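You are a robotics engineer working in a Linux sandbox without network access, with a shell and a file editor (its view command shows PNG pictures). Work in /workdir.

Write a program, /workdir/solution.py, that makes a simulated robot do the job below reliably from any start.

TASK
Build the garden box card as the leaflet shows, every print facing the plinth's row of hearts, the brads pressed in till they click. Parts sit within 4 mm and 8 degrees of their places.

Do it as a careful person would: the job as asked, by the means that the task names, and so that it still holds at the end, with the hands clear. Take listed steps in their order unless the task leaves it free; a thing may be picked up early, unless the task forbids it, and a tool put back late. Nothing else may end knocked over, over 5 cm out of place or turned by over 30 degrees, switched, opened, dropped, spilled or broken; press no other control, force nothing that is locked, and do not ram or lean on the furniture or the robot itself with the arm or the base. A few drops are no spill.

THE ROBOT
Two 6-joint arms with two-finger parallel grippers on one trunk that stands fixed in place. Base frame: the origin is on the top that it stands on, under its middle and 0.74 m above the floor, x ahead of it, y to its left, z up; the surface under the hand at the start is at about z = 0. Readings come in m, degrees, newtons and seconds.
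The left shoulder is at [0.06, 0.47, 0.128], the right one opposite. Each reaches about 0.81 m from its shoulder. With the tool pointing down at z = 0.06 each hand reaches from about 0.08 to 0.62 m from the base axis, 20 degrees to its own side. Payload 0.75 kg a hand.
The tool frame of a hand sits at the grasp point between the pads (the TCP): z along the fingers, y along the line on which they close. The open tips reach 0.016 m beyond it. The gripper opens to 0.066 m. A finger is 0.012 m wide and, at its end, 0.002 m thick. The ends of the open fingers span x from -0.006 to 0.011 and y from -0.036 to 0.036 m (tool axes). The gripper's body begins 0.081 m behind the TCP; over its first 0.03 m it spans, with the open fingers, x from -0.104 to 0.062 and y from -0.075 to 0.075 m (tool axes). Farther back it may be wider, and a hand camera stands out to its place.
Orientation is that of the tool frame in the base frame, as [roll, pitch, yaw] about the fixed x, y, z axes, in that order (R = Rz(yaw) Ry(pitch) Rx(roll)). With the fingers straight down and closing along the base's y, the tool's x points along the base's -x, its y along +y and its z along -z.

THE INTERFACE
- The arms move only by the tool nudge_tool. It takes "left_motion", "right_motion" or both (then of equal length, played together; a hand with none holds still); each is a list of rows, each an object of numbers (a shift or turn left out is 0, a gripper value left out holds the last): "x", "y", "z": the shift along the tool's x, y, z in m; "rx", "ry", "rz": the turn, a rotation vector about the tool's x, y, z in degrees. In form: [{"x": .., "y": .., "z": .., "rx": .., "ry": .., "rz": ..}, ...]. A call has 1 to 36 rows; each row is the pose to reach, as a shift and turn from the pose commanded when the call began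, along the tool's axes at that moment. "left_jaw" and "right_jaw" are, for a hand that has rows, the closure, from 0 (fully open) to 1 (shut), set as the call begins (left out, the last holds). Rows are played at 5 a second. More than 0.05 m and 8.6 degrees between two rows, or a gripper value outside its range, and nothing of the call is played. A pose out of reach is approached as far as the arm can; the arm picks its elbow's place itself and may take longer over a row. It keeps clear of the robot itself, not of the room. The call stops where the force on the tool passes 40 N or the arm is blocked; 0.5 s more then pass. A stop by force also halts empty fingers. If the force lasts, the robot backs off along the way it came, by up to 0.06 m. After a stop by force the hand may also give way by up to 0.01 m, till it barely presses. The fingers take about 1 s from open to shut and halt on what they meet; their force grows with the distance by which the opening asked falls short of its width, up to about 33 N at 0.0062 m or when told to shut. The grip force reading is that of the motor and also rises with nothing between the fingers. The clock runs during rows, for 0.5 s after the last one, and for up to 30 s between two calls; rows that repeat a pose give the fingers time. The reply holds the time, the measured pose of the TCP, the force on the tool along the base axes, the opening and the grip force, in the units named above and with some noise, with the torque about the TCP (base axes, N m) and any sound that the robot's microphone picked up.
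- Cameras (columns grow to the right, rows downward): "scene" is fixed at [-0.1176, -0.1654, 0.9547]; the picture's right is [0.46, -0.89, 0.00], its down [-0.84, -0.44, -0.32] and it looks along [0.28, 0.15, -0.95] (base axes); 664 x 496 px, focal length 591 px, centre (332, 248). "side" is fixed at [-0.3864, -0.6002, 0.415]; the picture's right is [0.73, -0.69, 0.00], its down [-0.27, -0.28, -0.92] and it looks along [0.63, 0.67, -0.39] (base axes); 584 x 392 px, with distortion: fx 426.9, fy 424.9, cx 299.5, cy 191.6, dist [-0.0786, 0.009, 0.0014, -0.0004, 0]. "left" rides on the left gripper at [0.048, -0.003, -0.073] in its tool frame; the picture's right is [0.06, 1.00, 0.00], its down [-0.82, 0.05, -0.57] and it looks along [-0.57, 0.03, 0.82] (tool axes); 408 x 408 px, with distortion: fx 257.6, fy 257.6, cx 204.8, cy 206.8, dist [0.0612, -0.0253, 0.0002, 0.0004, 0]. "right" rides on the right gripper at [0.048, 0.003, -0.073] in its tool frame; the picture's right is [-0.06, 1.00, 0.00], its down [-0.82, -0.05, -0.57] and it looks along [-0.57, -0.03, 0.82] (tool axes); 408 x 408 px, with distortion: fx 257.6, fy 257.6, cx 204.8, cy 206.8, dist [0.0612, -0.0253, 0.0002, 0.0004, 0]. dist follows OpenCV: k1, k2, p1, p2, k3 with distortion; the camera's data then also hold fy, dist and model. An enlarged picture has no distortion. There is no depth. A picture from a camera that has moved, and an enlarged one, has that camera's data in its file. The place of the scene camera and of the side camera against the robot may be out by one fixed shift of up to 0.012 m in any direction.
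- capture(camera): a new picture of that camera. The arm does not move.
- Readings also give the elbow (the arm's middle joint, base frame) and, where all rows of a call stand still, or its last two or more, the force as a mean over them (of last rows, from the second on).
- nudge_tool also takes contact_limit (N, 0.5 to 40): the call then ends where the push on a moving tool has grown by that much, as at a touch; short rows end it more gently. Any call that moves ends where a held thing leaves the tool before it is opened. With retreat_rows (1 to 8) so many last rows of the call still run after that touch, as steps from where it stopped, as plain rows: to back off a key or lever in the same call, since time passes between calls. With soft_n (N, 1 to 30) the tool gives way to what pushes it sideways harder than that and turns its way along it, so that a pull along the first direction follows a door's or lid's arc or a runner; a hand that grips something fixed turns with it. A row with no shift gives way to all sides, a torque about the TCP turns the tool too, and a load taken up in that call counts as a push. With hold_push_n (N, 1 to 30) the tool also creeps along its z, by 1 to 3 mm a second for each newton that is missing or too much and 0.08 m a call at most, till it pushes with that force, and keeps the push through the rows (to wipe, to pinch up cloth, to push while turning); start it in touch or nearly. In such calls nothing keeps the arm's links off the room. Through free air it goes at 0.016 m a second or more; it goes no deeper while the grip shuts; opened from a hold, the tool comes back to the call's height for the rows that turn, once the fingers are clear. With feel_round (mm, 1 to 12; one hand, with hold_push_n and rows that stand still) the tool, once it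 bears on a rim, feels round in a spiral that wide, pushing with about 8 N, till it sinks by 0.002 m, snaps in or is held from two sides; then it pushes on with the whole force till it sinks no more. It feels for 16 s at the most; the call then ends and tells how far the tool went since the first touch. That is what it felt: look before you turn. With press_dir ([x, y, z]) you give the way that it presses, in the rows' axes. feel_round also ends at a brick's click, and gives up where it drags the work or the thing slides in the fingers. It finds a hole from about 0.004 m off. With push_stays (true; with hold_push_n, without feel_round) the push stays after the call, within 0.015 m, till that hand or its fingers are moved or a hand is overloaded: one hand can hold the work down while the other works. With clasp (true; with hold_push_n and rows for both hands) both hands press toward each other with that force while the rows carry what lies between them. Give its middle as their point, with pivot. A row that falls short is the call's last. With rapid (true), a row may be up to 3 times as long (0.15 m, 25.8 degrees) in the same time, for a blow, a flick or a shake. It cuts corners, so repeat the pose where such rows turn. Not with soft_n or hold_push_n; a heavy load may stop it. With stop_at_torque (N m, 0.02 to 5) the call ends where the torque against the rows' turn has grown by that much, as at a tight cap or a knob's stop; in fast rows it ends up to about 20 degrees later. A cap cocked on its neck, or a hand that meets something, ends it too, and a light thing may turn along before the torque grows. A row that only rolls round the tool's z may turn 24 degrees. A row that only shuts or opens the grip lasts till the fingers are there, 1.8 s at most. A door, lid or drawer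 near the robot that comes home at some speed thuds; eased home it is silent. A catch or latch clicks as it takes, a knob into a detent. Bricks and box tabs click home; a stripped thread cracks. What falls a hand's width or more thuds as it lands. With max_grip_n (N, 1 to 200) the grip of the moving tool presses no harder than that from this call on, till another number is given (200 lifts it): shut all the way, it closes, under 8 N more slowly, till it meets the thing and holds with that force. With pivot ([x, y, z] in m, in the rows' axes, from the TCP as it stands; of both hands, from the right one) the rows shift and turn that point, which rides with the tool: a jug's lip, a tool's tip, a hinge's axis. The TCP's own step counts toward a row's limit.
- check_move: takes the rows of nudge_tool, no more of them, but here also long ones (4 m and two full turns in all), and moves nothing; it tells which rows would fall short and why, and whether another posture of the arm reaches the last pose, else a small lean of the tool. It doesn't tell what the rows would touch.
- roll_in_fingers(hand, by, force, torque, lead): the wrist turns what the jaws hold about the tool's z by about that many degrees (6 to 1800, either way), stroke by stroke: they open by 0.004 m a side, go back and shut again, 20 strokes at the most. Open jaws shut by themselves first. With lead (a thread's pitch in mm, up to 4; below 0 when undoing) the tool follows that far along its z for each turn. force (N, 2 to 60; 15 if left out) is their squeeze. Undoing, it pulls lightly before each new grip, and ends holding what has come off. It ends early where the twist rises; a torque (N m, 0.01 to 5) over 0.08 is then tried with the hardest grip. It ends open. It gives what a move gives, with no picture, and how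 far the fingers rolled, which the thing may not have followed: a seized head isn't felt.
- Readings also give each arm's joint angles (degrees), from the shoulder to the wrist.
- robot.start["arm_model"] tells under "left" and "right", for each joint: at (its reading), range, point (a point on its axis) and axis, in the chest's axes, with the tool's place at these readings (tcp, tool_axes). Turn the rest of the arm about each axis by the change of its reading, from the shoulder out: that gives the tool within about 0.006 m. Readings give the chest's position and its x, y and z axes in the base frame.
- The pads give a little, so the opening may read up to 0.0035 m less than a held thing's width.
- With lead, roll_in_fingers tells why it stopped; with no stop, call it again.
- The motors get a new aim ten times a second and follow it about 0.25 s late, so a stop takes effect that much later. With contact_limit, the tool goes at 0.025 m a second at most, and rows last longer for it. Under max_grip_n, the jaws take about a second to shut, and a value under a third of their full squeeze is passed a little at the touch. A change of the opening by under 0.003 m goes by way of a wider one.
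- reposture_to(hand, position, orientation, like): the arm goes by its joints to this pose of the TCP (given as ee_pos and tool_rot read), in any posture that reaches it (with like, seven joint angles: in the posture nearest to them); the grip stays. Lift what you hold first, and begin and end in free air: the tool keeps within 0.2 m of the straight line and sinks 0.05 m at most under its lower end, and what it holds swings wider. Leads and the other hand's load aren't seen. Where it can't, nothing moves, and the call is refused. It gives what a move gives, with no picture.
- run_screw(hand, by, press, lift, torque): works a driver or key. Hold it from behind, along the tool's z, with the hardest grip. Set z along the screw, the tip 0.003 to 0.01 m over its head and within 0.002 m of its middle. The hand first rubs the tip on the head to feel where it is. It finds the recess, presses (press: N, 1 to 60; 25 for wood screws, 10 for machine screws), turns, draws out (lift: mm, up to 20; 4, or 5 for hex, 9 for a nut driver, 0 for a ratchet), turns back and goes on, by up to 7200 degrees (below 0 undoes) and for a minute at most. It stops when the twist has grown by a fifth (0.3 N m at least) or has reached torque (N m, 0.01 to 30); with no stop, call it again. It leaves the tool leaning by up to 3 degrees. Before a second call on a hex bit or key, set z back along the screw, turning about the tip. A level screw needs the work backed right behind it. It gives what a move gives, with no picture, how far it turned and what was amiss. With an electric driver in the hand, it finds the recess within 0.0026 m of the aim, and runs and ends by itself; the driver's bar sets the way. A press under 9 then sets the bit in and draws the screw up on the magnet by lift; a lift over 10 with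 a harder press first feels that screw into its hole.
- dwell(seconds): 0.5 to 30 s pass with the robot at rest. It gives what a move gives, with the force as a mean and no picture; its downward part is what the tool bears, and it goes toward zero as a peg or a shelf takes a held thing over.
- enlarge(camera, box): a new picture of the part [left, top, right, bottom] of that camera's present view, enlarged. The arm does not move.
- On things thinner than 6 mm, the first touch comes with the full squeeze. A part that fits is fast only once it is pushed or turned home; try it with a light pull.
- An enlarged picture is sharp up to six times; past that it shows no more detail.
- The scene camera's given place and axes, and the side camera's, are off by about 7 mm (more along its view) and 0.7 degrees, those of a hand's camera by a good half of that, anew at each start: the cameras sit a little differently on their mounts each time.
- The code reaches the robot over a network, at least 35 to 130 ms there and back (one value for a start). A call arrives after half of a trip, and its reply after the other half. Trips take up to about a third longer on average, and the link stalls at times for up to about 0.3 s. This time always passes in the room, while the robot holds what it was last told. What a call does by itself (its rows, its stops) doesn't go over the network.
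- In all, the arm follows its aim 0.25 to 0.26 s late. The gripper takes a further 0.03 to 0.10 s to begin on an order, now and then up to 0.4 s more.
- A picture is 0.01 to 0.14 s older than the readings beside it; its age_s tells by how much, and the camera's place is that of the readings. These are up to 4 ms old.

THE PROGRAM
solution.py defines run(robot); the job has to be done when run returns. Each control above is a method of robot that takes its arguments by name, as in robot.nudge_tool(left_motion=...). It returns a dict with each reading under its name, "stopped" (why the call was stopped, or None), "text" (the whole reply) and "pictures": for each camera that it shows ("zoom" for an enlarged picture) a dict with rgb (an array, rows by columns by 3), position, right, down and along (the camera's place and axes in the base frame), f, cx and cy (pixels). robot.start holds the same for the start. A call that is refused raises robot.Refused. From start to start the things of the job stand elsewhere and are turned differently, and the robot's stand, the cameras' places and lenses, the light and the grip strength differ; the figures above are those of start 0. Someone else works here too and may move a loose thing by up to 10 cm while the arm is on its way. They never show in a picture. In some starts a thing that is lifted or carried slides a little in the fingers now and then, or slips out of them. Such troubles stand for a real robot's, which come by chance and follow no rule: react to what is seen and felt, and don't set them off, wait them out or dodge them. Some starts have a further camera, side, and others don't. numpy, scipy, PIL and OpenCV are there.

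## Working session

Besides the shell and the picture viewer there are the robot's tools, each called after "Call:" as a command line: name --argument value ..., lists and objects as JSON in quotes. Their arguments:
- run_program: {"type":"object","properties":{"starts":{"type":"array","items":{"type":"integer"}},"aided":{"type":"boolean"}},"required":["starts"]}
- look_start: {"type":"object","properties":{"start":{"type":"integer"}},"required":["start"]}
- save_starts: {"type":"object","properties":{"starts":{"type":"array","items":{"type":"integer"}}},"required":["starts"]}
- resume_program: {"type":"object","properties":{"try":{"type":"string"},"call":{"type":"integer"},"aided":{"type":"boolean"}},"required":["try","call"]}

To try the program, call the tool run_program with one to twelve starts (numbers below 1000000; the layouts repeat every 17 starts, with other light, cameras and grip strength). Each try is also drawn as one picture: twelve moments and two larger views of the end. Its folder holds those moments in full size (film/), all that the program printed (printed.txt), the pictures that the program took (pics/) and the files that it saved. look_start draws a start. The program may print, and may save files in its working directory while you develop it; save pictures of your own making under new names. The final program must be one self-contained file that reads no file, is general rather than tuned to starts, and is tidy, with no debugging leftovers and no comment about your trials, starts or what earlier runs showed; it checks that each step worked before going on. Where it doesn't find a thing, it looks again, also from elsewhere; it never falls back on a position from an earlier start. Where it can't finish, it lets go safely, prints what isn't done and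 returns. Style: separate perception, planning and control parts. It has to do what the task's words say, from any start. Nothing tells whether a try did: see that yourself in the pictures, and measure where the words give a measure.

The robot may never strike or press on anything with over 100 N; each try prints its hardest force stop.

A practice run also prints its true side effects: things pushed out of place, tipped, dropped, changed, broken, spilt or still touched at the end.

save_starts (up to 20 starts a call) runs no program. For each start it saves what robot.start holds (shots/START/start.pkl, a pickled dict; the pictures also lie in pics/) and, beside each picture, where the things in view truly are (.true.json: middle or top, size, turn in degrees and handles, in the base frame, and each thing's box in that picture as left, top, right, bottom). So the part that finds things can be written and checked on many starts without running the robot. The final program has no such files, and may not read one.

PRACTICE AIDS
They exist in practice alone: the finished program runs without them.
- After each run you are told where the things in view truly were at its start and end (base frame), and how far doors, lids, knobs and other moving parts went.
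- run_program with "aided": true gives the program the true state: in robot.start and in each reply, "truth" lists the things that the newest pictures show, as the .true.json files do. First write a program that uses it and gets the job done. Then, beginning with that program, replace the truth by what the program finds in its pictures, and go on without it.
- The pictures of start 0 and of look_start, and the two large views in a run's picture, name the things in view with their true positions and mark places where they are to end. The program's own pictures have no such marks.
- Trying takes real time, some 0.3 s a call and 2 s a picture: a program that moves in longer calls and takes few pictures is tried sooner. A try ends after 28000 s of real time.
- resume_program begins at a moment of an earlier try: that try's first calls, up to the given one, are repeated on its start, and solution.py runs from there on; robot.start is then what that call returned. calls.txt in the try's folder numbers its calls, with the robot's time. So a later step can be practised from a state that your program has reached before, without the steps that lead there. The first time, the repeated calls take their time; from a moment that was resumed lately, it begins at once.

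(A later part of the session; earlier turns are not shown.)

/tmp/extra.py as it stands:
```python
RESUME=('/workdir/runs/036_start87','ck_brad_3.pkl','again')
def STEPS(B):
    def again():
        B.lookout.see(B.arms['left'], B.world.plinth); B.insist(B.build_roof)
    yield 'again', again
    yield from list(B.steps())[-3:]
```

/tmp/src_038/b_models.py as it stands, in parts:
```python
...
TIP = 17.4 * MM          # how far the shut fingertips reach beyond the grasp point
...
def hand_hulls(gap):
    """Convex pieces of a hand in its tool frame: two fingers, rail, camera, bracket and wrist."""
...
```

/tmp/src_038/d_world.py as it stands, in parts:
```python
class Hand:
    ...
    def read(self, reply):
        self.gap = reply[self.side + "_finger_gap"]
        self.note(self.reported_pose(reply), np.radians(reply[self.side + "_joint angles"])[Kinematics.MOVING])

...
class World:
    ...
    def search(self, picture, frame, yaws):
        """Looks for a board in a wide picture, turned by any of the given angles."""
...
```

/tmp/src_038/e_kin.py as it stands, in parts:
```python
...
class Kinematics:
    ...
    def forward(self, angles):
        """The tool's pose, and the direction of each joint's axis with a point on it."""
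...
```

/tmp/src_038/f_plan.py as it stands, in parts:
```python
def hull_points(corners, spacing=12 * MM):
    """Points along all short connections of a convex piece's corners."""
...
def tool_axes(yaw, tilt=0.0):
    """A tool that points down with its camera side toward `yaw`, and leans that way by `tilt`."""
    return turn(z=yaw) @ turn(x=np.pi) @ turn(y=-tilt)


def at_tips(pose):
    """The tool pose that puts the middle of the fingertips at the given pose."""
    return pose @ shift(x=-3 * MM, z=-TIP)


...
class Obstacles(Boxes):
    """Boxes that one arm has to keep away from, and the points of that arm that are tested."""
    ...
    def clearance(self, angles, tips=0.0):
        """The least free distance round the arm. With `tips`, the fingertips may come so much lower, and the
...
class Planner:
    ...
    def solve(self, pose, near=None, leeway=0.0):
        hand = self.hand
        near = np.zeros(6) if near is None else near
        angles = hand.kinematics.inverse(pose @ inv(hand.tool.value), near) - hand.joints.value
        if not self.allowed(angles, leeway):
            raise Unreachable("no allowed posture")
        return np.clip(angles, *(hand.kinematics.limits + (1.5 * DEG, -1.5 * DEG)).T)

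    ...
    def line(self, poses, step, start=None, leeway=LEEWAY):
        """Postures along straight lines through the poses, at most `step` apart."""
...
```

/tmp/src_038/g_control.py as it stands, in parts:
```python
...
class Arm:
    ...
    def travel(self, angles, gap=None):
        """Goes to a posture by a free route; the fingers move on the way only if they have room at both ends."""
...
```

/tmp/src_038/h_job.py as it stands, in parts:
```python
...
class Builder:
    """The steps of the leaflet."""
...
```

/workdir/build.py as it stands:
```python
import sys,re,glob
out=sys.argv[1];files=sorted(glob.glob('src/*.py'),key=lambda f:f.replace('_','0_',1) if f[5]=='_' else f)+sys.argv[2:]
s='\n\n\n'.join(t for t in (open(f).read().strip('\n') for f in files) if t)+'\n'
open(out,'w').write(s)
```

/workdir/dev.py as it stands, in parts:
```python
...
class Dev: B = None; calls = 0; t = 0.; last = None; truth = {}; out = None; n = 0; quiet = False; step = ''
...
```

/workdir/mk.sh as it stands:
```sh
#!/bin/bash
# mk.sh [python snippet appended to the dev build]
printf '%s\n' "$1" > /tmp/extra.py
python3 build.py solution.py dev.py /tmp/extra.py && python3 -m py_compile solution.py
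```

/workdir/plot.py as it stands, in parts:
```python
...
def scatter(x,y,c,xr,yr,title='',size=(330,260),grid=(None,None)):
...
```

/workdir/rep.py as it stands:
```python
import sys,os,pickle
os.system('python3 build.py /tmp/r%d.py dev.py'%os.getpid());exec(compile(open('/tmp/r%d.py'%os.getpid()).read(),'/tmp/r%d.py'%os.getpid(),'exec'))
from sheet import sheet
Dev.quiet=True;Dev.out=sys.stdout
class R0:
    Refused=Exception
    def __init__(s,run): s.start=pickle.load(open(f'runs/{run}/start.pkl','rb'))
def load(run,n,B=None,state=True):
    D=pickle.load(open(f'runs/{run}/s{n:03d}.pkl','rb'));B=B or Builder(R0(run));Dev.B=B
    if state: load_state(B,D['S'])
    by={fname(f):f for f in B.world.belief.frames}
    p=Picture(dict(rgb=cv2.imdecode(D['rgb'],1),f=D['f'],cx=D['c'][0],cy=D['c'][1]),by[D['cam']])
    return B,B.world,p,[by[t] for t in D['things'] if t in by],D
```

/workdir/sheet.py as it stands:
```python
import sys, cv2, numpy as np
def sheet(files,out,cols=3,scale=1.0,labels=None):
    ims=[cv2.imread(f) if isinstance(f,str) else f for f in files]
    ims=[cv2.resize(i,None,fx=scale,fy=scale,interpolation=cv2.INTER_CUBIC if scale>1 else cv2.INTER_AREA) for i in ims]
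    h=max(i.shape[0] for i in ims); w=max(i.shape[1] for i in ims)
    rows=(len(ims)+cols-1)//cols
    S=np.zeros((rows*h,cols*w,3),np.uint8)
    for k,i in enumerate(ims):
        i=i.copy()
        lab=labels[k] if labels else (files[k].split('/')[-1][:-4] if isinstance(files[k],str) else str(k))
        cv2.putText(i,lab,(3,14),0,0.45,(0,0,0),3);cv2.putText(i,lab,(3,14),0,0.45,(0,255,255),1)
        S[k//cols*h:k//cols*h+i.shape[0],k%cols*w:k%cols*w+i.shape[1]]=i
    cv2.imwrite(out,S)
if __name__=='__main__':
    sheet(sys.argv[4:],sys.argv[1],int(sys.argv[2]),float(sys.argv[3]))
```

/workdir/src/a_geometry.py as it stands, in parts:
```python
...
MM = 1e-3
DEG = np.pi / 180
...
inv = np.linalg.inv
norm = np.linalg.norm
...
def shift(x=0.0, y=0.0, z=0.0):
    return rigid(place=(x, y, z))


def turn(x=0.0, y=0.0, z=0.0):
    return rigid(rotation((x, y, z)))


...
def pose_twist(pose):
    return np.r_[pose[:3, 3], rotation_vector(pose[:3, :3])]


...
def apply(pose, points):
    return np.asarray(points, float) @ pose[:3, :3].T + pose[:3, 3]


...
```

```bash
cd /workdir; sed -n 283,316p runs/038_start131/calls.txt | tr '\n' ';'; cd runs/038_start131/pics; python3 /workdir/tile.py /workdir/v/a.png 283_zoom.png 292_zoom.png 300_zoom.png 301_zoom.png 303_zoom.png 306_zoom.png 309_zoom.png 311_zoom.png 313_zoom.png; cat /workdir/tile.py
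```

```text
283 504.6 s nudge_tool;284 504.8 s enlarge;285 507.0 s nudge_tool;286 507.1 s enlarge;287 523.5 s nudge_tool;288 528.9 s nudge_tool;289 529.0 s enlarge;290 534.4 s nudge_tool;291 534.5 s enlarge;292 542.1 s nudge_tool;293 542.2 s enlarge;294 549.9 s nudge_tool;295 550.0 s enlarge;296 557.5 s nudge_tool;297 562.6 s nudge_tool;298 562.7 s enlarge;299 567.0 s nudge_tool;300 567.1 s enlarge;301 576.1 s nudge_tool;302 577.1 s nudge_tool;303 577.1 s enlarge;304 580.0 s nudge_tool;305 580.1 s enlarge;306 599.9 s nudge_tool;307 604.5 s nudge_tool;308 604.6 s enlarge;309 610.1 s nudge_tool;310 610.2 s enlarge;311 617.6 s nudge_tool;312 617.6 s enlarge;313 625.1 s nudge_tool;314 625.2 s enlarge;315 632.6 s nudge_tool;316 637.7 s nudge_tool;import cv2, numpy as np, sys
fs=sys.argv[2:]; h=520 if len(fs)<=3 else 400
ims=[cv2.imread(f) for f in fs]; ims=[cv2.resize(i,(int(i.shape[1]*h/i.shape[0]),h)) for i in ims]
rows=[np.hstack(ims[k:k+4]) for k in range(0,len(ims),4)]; w=max(r.shape[1] for r in rows)
cv2.imwrite(sys.argv[1],np.vstack([np.pad(r,((0,0),(0,w-r.shape[1]),(0,0))) for r in rows]))
```

View /workdir/v/a.png

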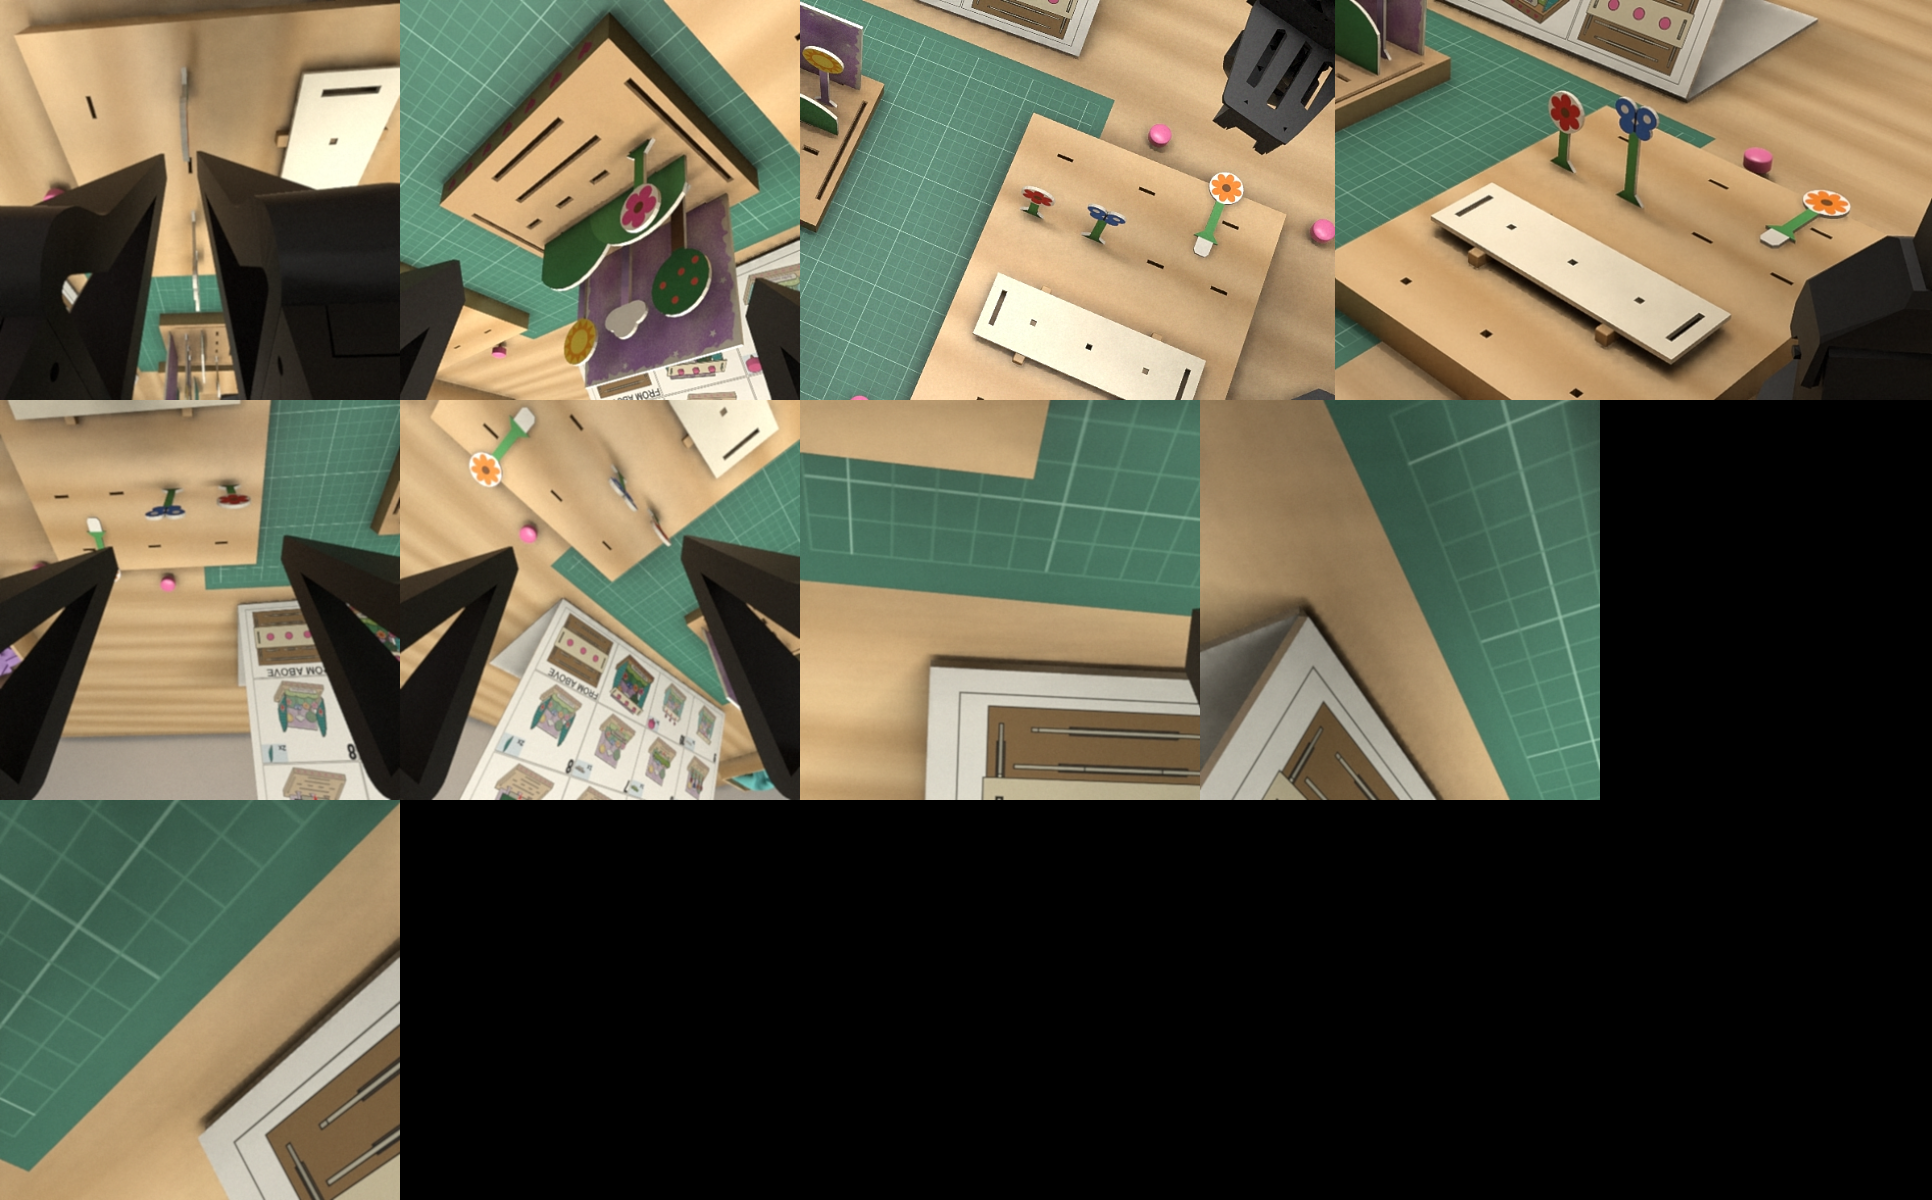

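```bash
cd /workdir; cat > /tmp/probe.py <<'EOF'
def STEPS(B):
    def probe():
        R = B.lookout.robot; arm = B.arms['right']; K = arm.hand.kinematics; rng = np.random.default_rng(1); out = []
        arm.travel(arm.plan.solve(shift(0.30, -0.42, 0.2) @ tool_axes(0, 0)), 0.031)
        origin = inv(K.forward(arm.aim)[0]); t0 = time.time()
        while len(out) < 700 and time.time() - t0 < 280:
            r, az = rng.uniform(0.06, 0.2), rng.uniform(-10, 60) * DEG
            z = rng.choice([0.01, 0.03, 0.05, 0.09, 0.14])
            pose = shift(0.06 + r * np.cos(az), -0.47 + r * np.sin(az), z) @ at_tips(tool_axes(rng.uniform(-np.pi, np.pi), rng.uniform(-55, 55) * DEG) @ turn(x=rng.normal() * 12 * DEG))
            try: q = arm.plan.solve(pose, leeway=9 * DEG)
            except Unreachable: continue
            if Obstacles(B.world, arm.hand, 0.031, list(B.world.belief.frames), alone=True).clearance(q) < -0.012: continue
            path = list(np.linspace(arm.aim, q, 13)[[3, 6, 8, 9, 10, 11, 12]])
            moves = [pose_twist(origin @ K.forward(a)[0]) / np.repeat((1, DEG), 3) for a in path]
            try: rep = R.r.check_move(right_motion=[dict(zip(("x", "y", "z", "rx", "ry", "rz"), m.tolist())) for m in moves])['text']
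            except Exception as e: rep = 'REFUSED ' + str(e)
            out.append((path, rep))
        pickle.dump(out, open('probe.pkl', 'wb'))
        print(len(out)); [print(t[:400]) for _, t in out[:5]]
    yield 'probe', probe
EOF
./mk.sh "$(cat /tmp/probe.py)"; cd runs/038_start125/pics; ls | grep png | tail -40 | tr '\n' ' '
```

```text
635_zoom.png 636_zoom.png 640_zoom.png 642_zoom.png 650_zoom.png 653_zoom.png 655_zoom.png 660_zoom.png 662_zoom.png 666_zoom.png 669_zoom.png 672_zoom.png 674_zoom.png 677_zoom.png 681_zoom.png 683_zoom.png 696_zoom.png 699_zoom.png 701_zoom.png 711_zoom.png 713_zoom.png 717_zoom.png 719_zoom.png 724_zoom.png 727_zoom.png 730_zoom.png 733_zoom.png 736_zoom.png 738_zoom.png 744_zoom.png 750_zoom.png 757_zoom.png 763_zoom.png 769_zoom.png 775_zoom.png 781_zoom.png 788_zoom.png 794_zoom.png 800_zoom.png 806_zoom.png 
```

Call:
run_program --starts '[5]'

```text
start 5: the program ran to its end; ended at 62 s after 693 calls; force stops 0; side effects: none; picture: runs/039_start5/film.png
truly, at the start (base frame, m): slotted plinth middle [0.149, 0.048, 0.009], turned -74.0 degrees; sky panel middle [0.17, 0.265, 0.065], turned -90.0 degrees; tree cut-out middle [0.244, -0.263, 0.057], turned -89.0 degrees; cloud cut-out middle [0.245, -0.333, 0.058], turned -89.0 degrees; sun cut-out middle [0.243, -0.193, 0.062], turned -89.0 degrees; hill strip middle [0.129, 0.265, 0.038], turned -90.0 degrees; pink flower cut-out middle [0.191, -0.29, 0.041], turned -89.0 degrees; orange flower cut-out middle [0.191, -0.342, 0.044], turned -89.0 degrees; butterfly cut-out middle [0.19, -0.238, 0.047], turned -89.0 degrees; red flower cut-out middle [0.189, -0.186, 0.039], turned -89.0 degrees; meadow strip middle [0.087, 0.265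, 0.028], turned -90.0 degrees; hello banner middle [0.045, 0.265, 0.022], turned -90.0 degrees; dotted side wall middle [0.213, 0.265, 0.071], turned -90.0 degrees; dotted side wall middle [0.255, 0.265, 0.071], turned -90.0 degrees; roof strip middle [0.104, -0.265, 0.03], turned -89.0 degrees; pink brad middle [0.298, -0.195, 0.009], turned -168.0 degrees
truly, at the end (base frame, m): slotted plinth middle [0.149, 0.048, 0.009], turned -74.0 degrees; sky panel middle [0.17, 0.265, 0.065], turned -90.0 degrees; tree cut-out middle [0.244, -0.263, 0.057], turned -89.0 degrees; cloud cut-out middle [0.245, -0.333, 0.058], turned -89.0 degrees; sun cut-out middle [0.243, -0.193, 0.062], turned -89.0 degrees; hill strip middle [0.129, 0.265, 0.038], turned -90.0 degrees; pink flower cut-out middle [0.191, -0.29, 0.041], turned -89.0 degrees; orange flower cut-out middle [0.191, -0.342, 0.044], turned -89.0 degrees; butterfly cut-out middle [0.19, -0.238, 0.047], turned -89.0 degrees; red flower cut-out middle [0.189, -0.186, 0.039], turned -89.0 degrees; meadow strip middle [0.087, 0.265, 0.028], turned -90.0 degrees; hello banner middle [0.045, 0.265, 0.022], turned -90.0 degrees; dotted side wall middle [0.213, 0.265, 0.071], turned -90.0 degrees; dotted side wall middle [0.255, 0.265, 0.071], turned -90.0 degrees; roof strip middle [0.104, -0.265, 0.03], turned -89.0 degrees; pink brad middle [0.298, -0.195, 0.009], turned -168.0 degrees
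691
right hand would fall short: row 6, 7 (row 6: the arm would meet the robot's body; short by 0.013 m and 210.0 degrees; no clear posture reaches the last pose from here)
every row is in reach
right hand would fall short: row 3, 4, 5, 6, 7 (row 3: joint 6 at its end (1 is at the shoulder); short by 0.015 m and 135.0 degrees; another posture of the arm reaches the last pose)
right hand would fall short: row 7 (row 7: the arm would meet the robot's body; short by 0.003 m and 6.0 degrees; no clear posture reaches the last pose from here; it does with the tool turned by [-11.0, -1.0, -10.0] degrees about the base axes)
every row is in reach
end 2 9 289
```

```bash
cd /workdir; cat > t35.py <<'EOF'
exec(open('rep.py').read())
import re
B=Builder(R0('039_start5'));Dev.B=B;hand=B.world.hands['right'];K=hand.kinematics
out=pickle.load(open('runs/039_start5/probe.pkl','rb'));S=[]
import collections;c=collections.Counter()
for path,t in out:
    if t.startswith('every'): S+=[(q,0,0) for q in path[3:]];c['ok']+=1;continue
    m=re.search(r'\(row (\d+): ([^;]*); short by ([\d.]+) m and ([\d.]+)',t)
    if not m: print(t);continue
    k=int(m[1])-1;c[m[2]]+=1
    S+=[(q,0,0) for q in path[3:k]]
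    if 'body' in m[2]: S.append((path[k],1,float(m[3])))
print(c,len(S))
pickle.dump(S,open('/tmp/selfS.pkl','wb'))
pts=np.vstack([hull_points(p,5*MM) for p in hand_hulls(.031)]);sh=K.points[1]
rows=[]
for q,y,s in S:
    T,_,J=K.forward(q);P=apply(T,pts);r=norm(P[:,:2]-sh[:2],axis=1)
    up=np.linspace(J[1],J[2],20);d=norm(P[:,None]-up,axis=2).min()
    low=P[:,2]<.035
    rows.append((y,s,r[P[:,2]<.17].min(initial=1),d,r[low].min(initial=1),P[:,2].min(),np.degrees(q[2]),np.degrees(q[4]),np.degrees(q[1])))
rows=np.array(rows)
import matplotlib;matplotlib.use('Agg');import matplotlib.pyplot as plt
f,a=plt.subplots(2,2,figsize=(14,11));a=a.ravel()
for ax,(i,j) in zip(a,((2,3),(4,5),(6,7),(2,6))):
    ax.scatter(rows[:,i],rows[:,j],c=np.where(rows[:,0],'r','g'),s=6);ax.set_xlabel(str(i));ax.set_ylabel(str(j))
    if i in(2,4): ax.set_xlim(0,.25)
plt.tight_layout();plt.savefig('v/a.png',dpi=80)
EOF
python3 t35.py; cd runs/038_start125/pics;  python3 /workdir/tile.py /workdir/v/b.png 717_zoom.png 719_zoom.png 724_zoom.png 727_zoom.png 730_zoom.png 733_zoom.png 736_zoom.png 738_zoom.png
```

```text
Counter({'ok': 302, 'joint 6 at its end (1 is at the shoulder)': 277, "the arm would meet the robot's body": 112}) 1730Traceback (most recent call last):
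  File "/workdir/t35.py", line 23, in <module>
    import matplotlib;matplotlib.use('Agg');import matplotlib.pyplot as plt
    ^^^^^^^^^^^^^^^^^
ModuleNotFoundError: No module named 'matplotlib'
```

View /workdir/v/a.png

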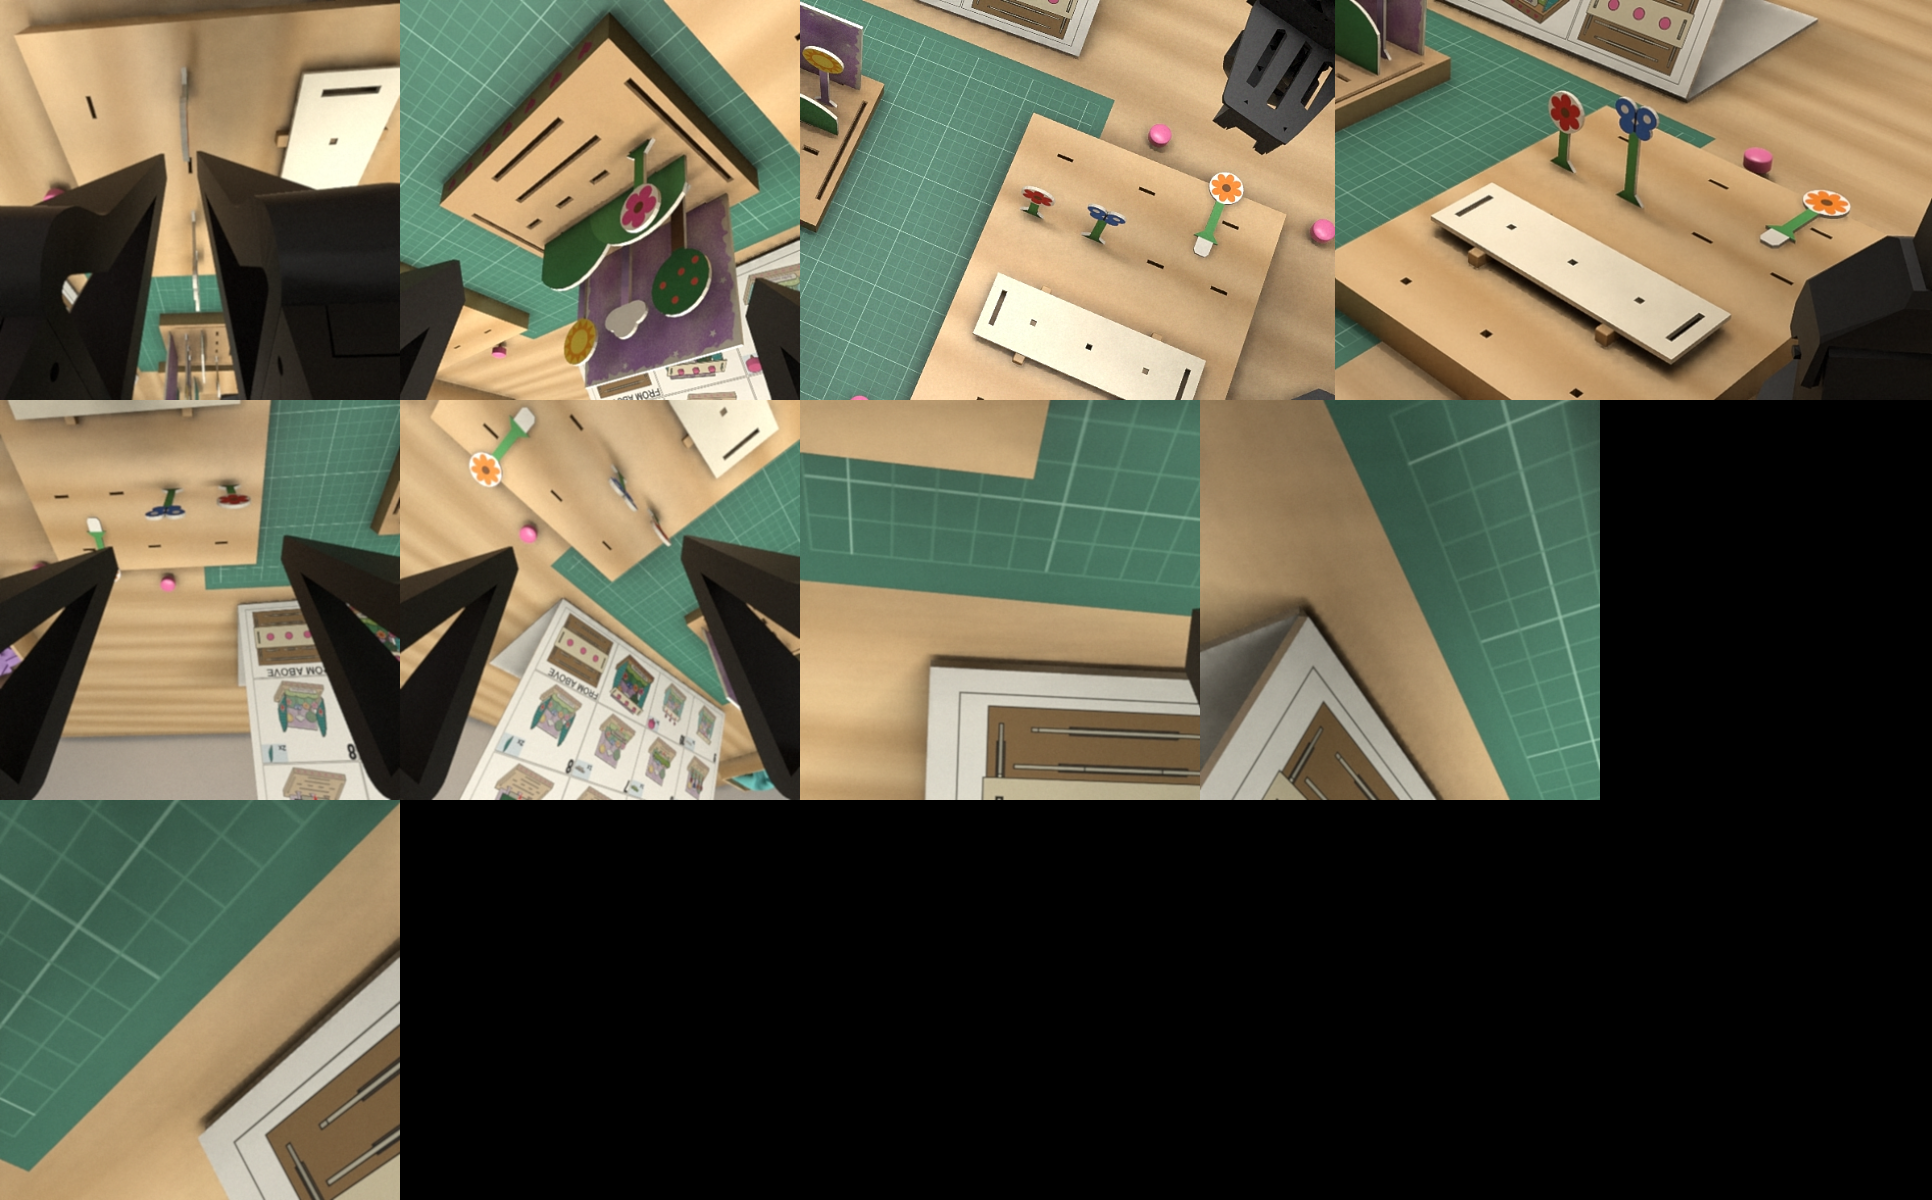

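View /workdir/v/b.png

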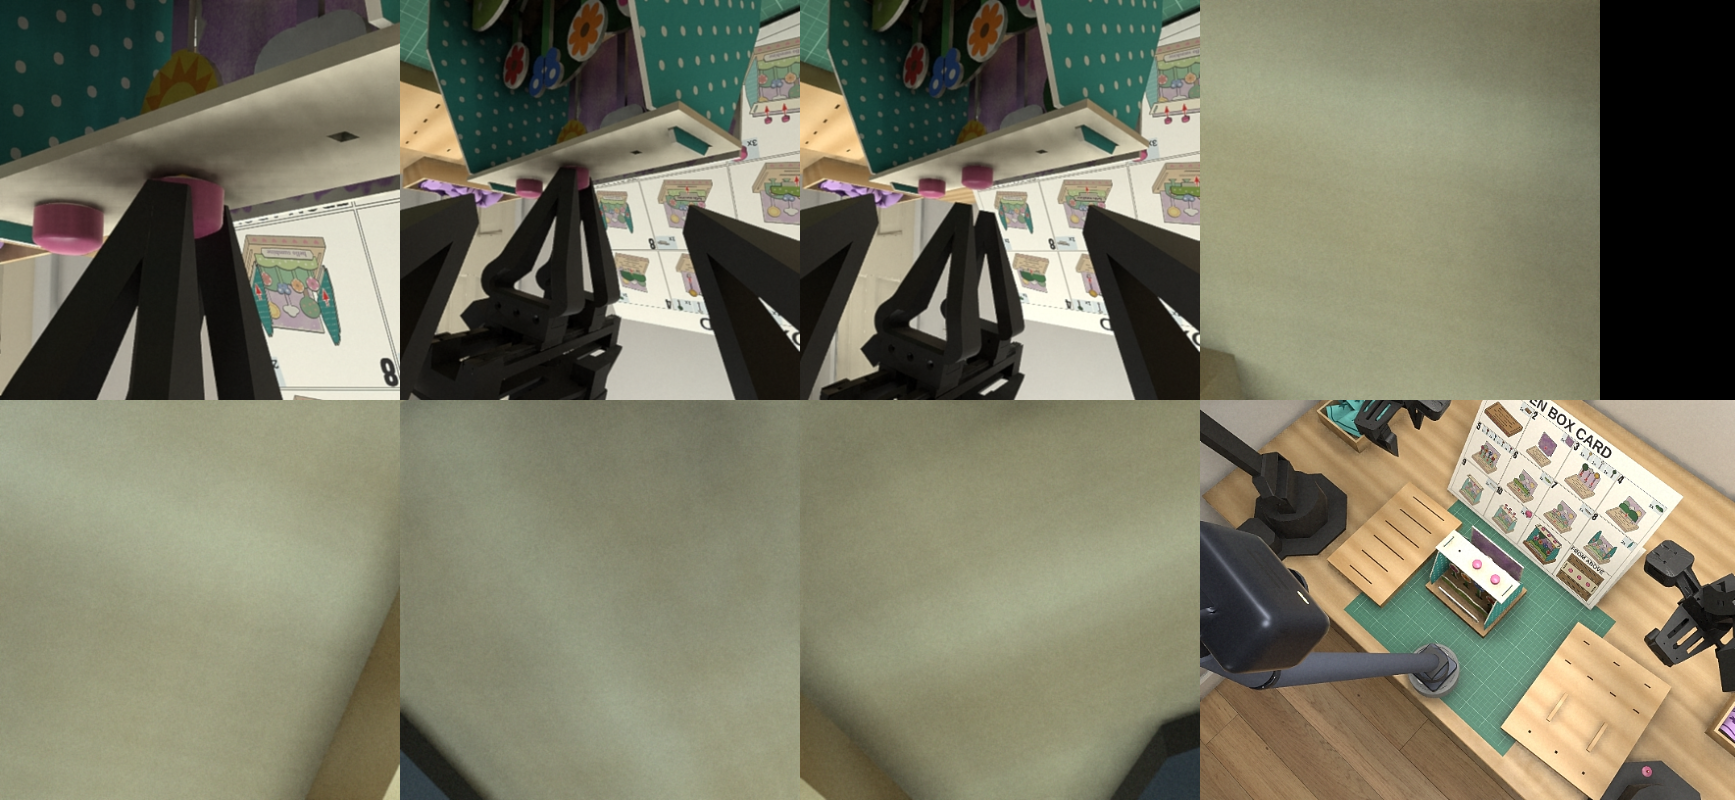

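```bash
cd /workdir; python3 - <<'EOF'
s=open('t35.py').read()
s=s[:s.index('import matplotlib')]+'''
ims=[]
for i,j in ((2,3),(4,5),(6,7),(2,6)):
    im=np.full((520,640,3),255,np.uint8);X=rows[:,i].clip(0,.25) if i in(2,4) else rows[:,i];Y=rows[:,j]
    for k in np.argsort(rows[:,0]): cv2.circle(im,(int(40+(X[k]-X.min())/np.ptp(X)*580),int(490-(Y[k]-Y.min())/np.ptp(Y)*470)),2,(0,0,255) if rows[k,0] else (0,160,0),-1)
    cv2.putText(im,'%d: %.3f..%.3f   %d: %.3f..%.3f'%(i,X.min(),X.max(),j,Y.min(),Y.max()),(10,512),0,.5,(0,0,0));ims.append(im)
cv2.imwrite('v/a.png',np.vstack([np.hstack(ims[:2]),np.hstack(ims[2:])]))
'''
open('t35.py','w').write(s)
EOF
python3 t35.py; grep -n "def hand_hulls" -B22 -A16 src/b_models.py
```

```text
Counter({'ok': 302, 'joint 6 at its end (1 is at the shoulder)': 277, "the arm would meet the robot's body": 112}) 1730
254-    near, far, inner, outer = finger_section(gap, back)
255-    return np.array([(x, sign * y, TIP / MM - back)
256-                     for x, y in ((near, outer), (near, inner), (far, inner), (far, outer))])
257-
258-
259-def fingertips_shape(gap):
260-    """The outlines of the open fingertips as the hand's own camera sees them."""
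261-    shape = Shape()
262-    for sign in (1, -1):
263-        half, z = gap / MM / 2, TIP / MM
264-        corners = [(12.65, sign * (half + 10.5), z - 22), (8.1, sign * (half + 1.16), z), None,
265-                   (8.1, sign * half, z), (-1.83, sign * half, z), (-8.63, sign * (half + 1.6), z - 22)]
266-        for a, b in zip(corners, corners[1:]):
267-            if a and b:
268-                shape.add_line(*((a, b) if sign > 0 else (b, a)), unit(np.array([0.5, 0, -1])), 1.5, Shape.DARK)
269-    return shape
270-
271-
272-def block(xs, ys, zs):
273-    return np.array(list(itertools.product(xs, ys, zs)), float)
274-
275-
276:def hand_hulls(gap):
277-    """Convex pieces of a hand in its tool frame: two fingers, rail, camera, bracket and wrist."""
278-    fingers = [np.vstack([finger_corners(gap, sign, back) for back in (0, 50, 62, 86)]) for sign in (1, -1)]
279-    bracket = np.array([(x, y, z) for x, z in ((-30, -108), (-30, -130), (-75, -133), (-110, -112), (-100, -84))
280-                        for y in (-24, 24)], float)
281-    pieces = fingers + [block((-30, 24), (-77, 77), (-67, -92)), block((22, 64), (-10, 10), (-68, -90)), bracket,
282-                        block((-36, 24), (-32, 32), (-92, -200))]
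283-    return [piece * MM for piece in pieces]
284-
285-
286-def hand_slices(gap):
287-    """The same with each finger in short pieces, so that their boxes fit it closely."""
288-    cuts = (0, 12, 26, 42, 62, 86)
289-    return [np.r_[finger_corners(gap, sign, a), finger_corners(gap, sign, b)] * MM
290-            for sign in (1, -1) for a, b in zip(cuts, cuts[1:])] + hand_hulls(gap)[2:]
```

View /workdir/v/a.png

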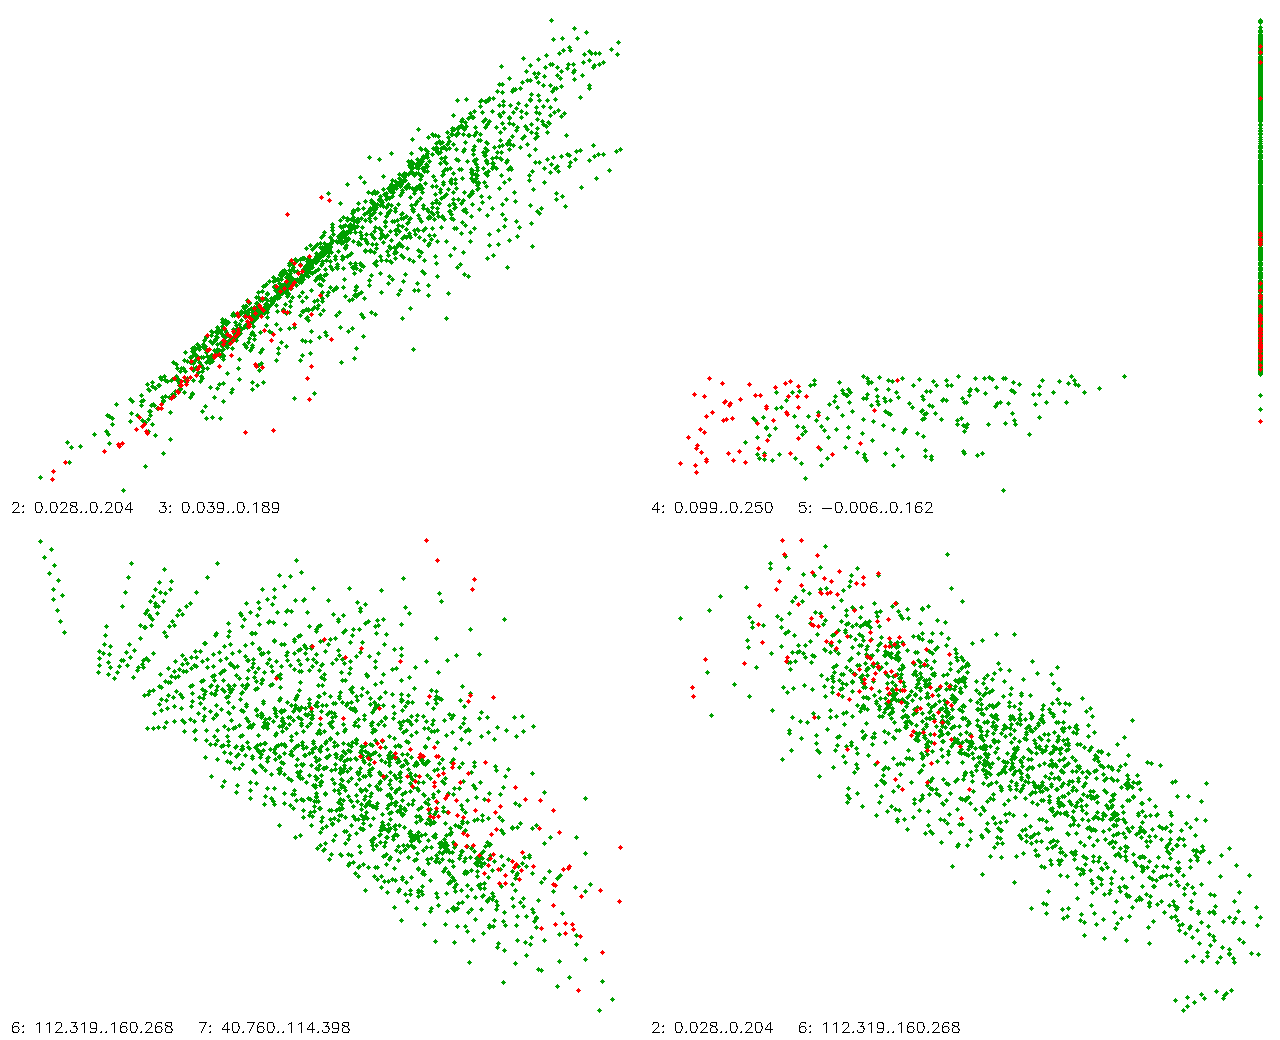

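```bash
cd /workdir; cat > t36.py <<'EOF'
exec(open('rep.py').read())
B=Builder(R0('039_start5'));Dev.B=B;hand=B.world.hands['right'];K=hand.kinematics
S=pickle.load(open('/tmp/selfS.pkl','rb'));sh=K.points[1]
pieces=[hull_points(p,6*MM) for p in hand_hulls(.031)];pts=np.vstack(pieces);kind=np.concatenate([[k]*len(p) for k,p in enumerate(pieces)])
Y=np.array([y for _,y,_ in S]);P=np.array([apply(K.forward(q)[0],pts) for q,_,_ in S])-(sh[0],sh[1],0)
R=norm(P[...,:2],axis=2);Z=P[...,2]
# free envelope: least r per z bin among OK, per piece
for name,sel in (('fingers',kind<2),('rail',kind==2),('cam',kind==3),('bracket',kind==4),('wrist',kind==5)):
    print(name,[(int(z*1e3),int(1e3*R[Y==0][:,sel][(Z[Y==0][:,sel]>=z)&(Z[Y==0][:,sel]<z+.01)].min(initial=1))) for z in np.arange(0,.2,.01)])
tips=apply(np.eye(4),np.array([[0,0,TIP]]))
im=np.full((700,1500,3),255,np.uint8)
for (q,y,s) in sorted(S,key=lambda t:t[1]):
    T=K.forward(q)[0];p=apply(T,(.003,0,TIP))-(sh[0],sh[1],0);c=(0,0,255) if y else (0,160,0)
    cv2.circle(im,(int(norm(p[:2])*3000),int(690-p[2]*3000)),2,c,-1)
    if p[2]<.06: cv2.circle(im,(int(780+p[0]*3000),int(600-p[1]*3000)),2,c,-1)
for k in range(0,25,2): cv2.line(im,(k*30,690),(k*30,680 if k%10 else 660),0);cv2.line(im,(0,690-k*30),(10 if k%10 else 30,690-k*30),0);cv2.line(im,(780+k*30,600),(780+k*30,590 if k%10 else 570),0)
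cv2.imwrite('v/a.png',im)
EOF
python3 t36.py
```

```text
fingers [(0, 122), (10, 119), (20, 115), (30, 115), (40, 113), (50, 109), (60, 108), (70, 103), (80, 73), (90, 66), (100, 64), (110, 60), (120, 56), (130, 56), (140, 51), (150, 45), (160, 36), (170, 30), (180, 23), (190, 18)]
rail [(0, 1000), (10, 240), (20, 214), (30, 192), (40, 167), (50, 141), (60, 113), (70, 99), (80, 93), (90, 73), (100, 72), (110, 69), (120, 68), (130, 62), (140, 49), (150, 37), (160, 29), (170, 24), (180, 25), (190, 21)]
cam [(0, 1000), (10, 248), (20, 240), (30, 226), (40, 189), (50, 183), (60, 154), (70, 123), (80, 89), (90, 88), (100, 88), (110, 79), (120, 70), (130, 70), (140, 64), (150, 59), (160, 55), (170, 30), (180, 24), (190, 24)]
bracket [(0, 193), (10, 182), (20, 185), (30, 183), (40, 169), (50, 144), (60, 146), (70, 148), (80, 148), (90, 144), (100, 68), (110, 64), (120, 60), (130, 60), (140, 59), (150, 57), (160, 40), (170, 39), (180, 38), (190, 38)]
wrist [(0, 1000), (10, 1000), (20, 1000), (30, 1000), (40, 207), (50, 183), (60, 168), (70, 167), (80, 150), (90, 145), (100, 129), (110, 118), (120, 109), (130, 105), (140, 104), (150, 102), (160, 87), (170, 78), (180, 61), (190, 59)]
```

View /workdir/v/a.png

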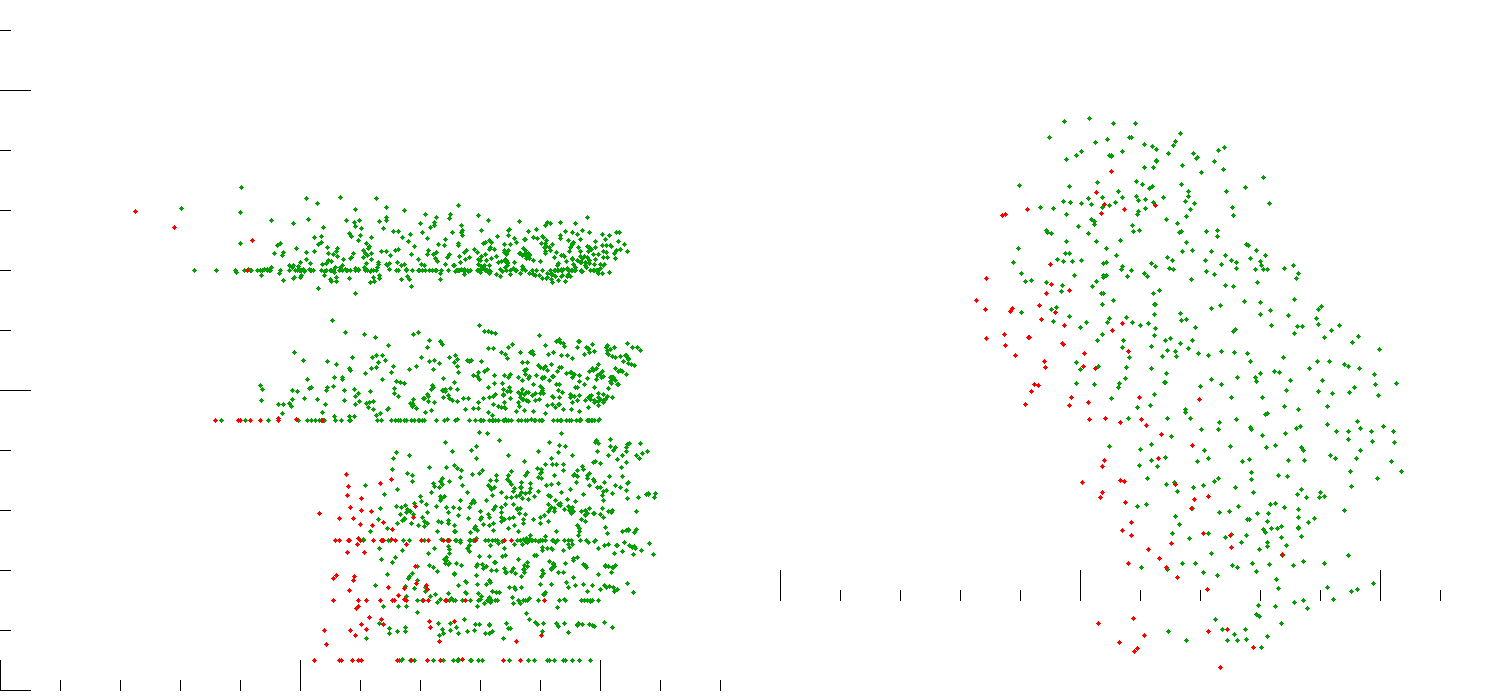

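```bash
cd /workdir; cat > t36.py <<'EOF'
exec(open('rep.py').read())
from scipy.optimize import differential_evolution as de
B=Builder(R0('039_start5'));Dev.B=B;hand=B.world.hands['right'];K=hand.kinematics
S=pickle.load(open('/tmp/selfS.pkl','rb'));sh=K.points[1]
pts=np.vstack([hull_points(p) for p in hand_hulls(.031)])
Y=np.array([y for _,y,_ in S]);Q=np.array([q for q,_,_ in S]);P=np.array([apply(K.forward(q)[0],pts) for q in Q])-(sh[0],sh[1],0)
R=norm(P[...,:2],axis=2);keep=(np.hypot(np.maximum(R-.1,0),np.maximum(P[...,2]-.075,0)).min(1)<.06)|(Y==1);P,Y,Q=P[keep],Y[keep],Q[keep];print(len(Y),Y.sum(),P.shape)
sel=np.argsort(np.hypot(np.maximum(norm(P[...,:2],axis=2)-.08,0),np.maximum(P[...,2]-.06,0)),axis=1)[:,:160];P=np.take_along_axis(P,sel[...,None],1).astype(np.float32)
def box(x):
    a,b,yaw,H,m,cx,cy=x;c,s=np.cos(yaw),np.sin(yaw);X=P[...,0]-cx;Y_=P[...,1]-cy
    o=np.stack([abs(c*X+s*Y_)-a,abs(-s*X+c*Y_)-b,P[...,2]-H],-1);return (norm(np.maximum(o,0),axis=2)+np.minimum(o.max(2),0)).min(1)-m
def cyl(x):
    a,H,m,cx,cy=x;o=np.stack([np.hypot(P[...,0]-cx,P[...,1]-cy)-a,P[...,2]-H],-1);return (norm(np.maximum(o,0),axis=2)+np.minimum(o.max(2),0)).min(1)-m
for f,b in((box,[(.05,.16),(.05,.16),(0,1.57),(.02,.1),(0,.04),(-.02,.02),(-.02,.02)]),(cyl,[(.05,.16),(.02,.1),(0,.04),(-.02,.02),(-.02,.02)])):
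    def loss(x):
        d=f(x)*1e3*(1-2*Y);return np.minimum(np.logaddexp(0,-d/1.5),4).sum()
    r=de(loss,b,maxiter=45,popsize=10,seed=0,polish=False);d=f(r.x)*1e3
    print(f.__name__,r.x.round(3),r.fun,'bad missed',np.sort(d[(Y==1)&(d>0)]).round(),'ok inside',np.sort(d[(Y==0)&(d<0)]).round())
print(np.degrees(K.home),np.degrees(K.limits),K.points)
EOF
time python3 t36.py
```

```text
823 112 (823, 642, 3)
box [ 0.062  0.055  0.184  0.054  0.036  0.015 -0.01 ] 105.02788703674881 bad missed [ 1.  1.  1.  1.  2.  2.  2.  2.  2.  3.  3.  3.  3.  3.  4.  4.  7.  8.
 49. 59. 60. 63.] ok inside [-10.  -9.  -5.  -4.  -4.  -3.  -3.  -3.  -2.  -2.  -1.  -1.  -1.  -1.
  -1.  -1.  -1.  -0.  -0.  -0.]
cyl [0.089 0.069 0.016 0.007 0.006] 87.9066639144117 bad missed [ 0.  0.  0.  0.  0.  0.  1.  1.  1.  1.  2.  3.  3.  5.  5.  7. 10. 49.
 61. 65. 67.] ok inside [-8. -5. -4. -4. -3. -3. -3. -2. -1. -1. -1. -1. -0.]
[41.33  9.74 80.04  0.   91.11 41.1 ] [[-175.  175.]
 [-104.   70.]
 [   2.  178.]
 [-175.  175.]
 [-105.  126.]
 [-175.  175.]] [[ 0.06   -0.47    0.0801]
 [ 0.06   -0.47    0.1281]
 [ 0.1422 -0.3977  0.4137]
 [ 0.2924 -0.2656  0.4145]
 [ 0.3674 -0.1996  0.4149]
 [ 0.3662 -0.2006  0.3101]]
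real	0m46.495s
user	0m46.488s
sys	0m0.152s
```

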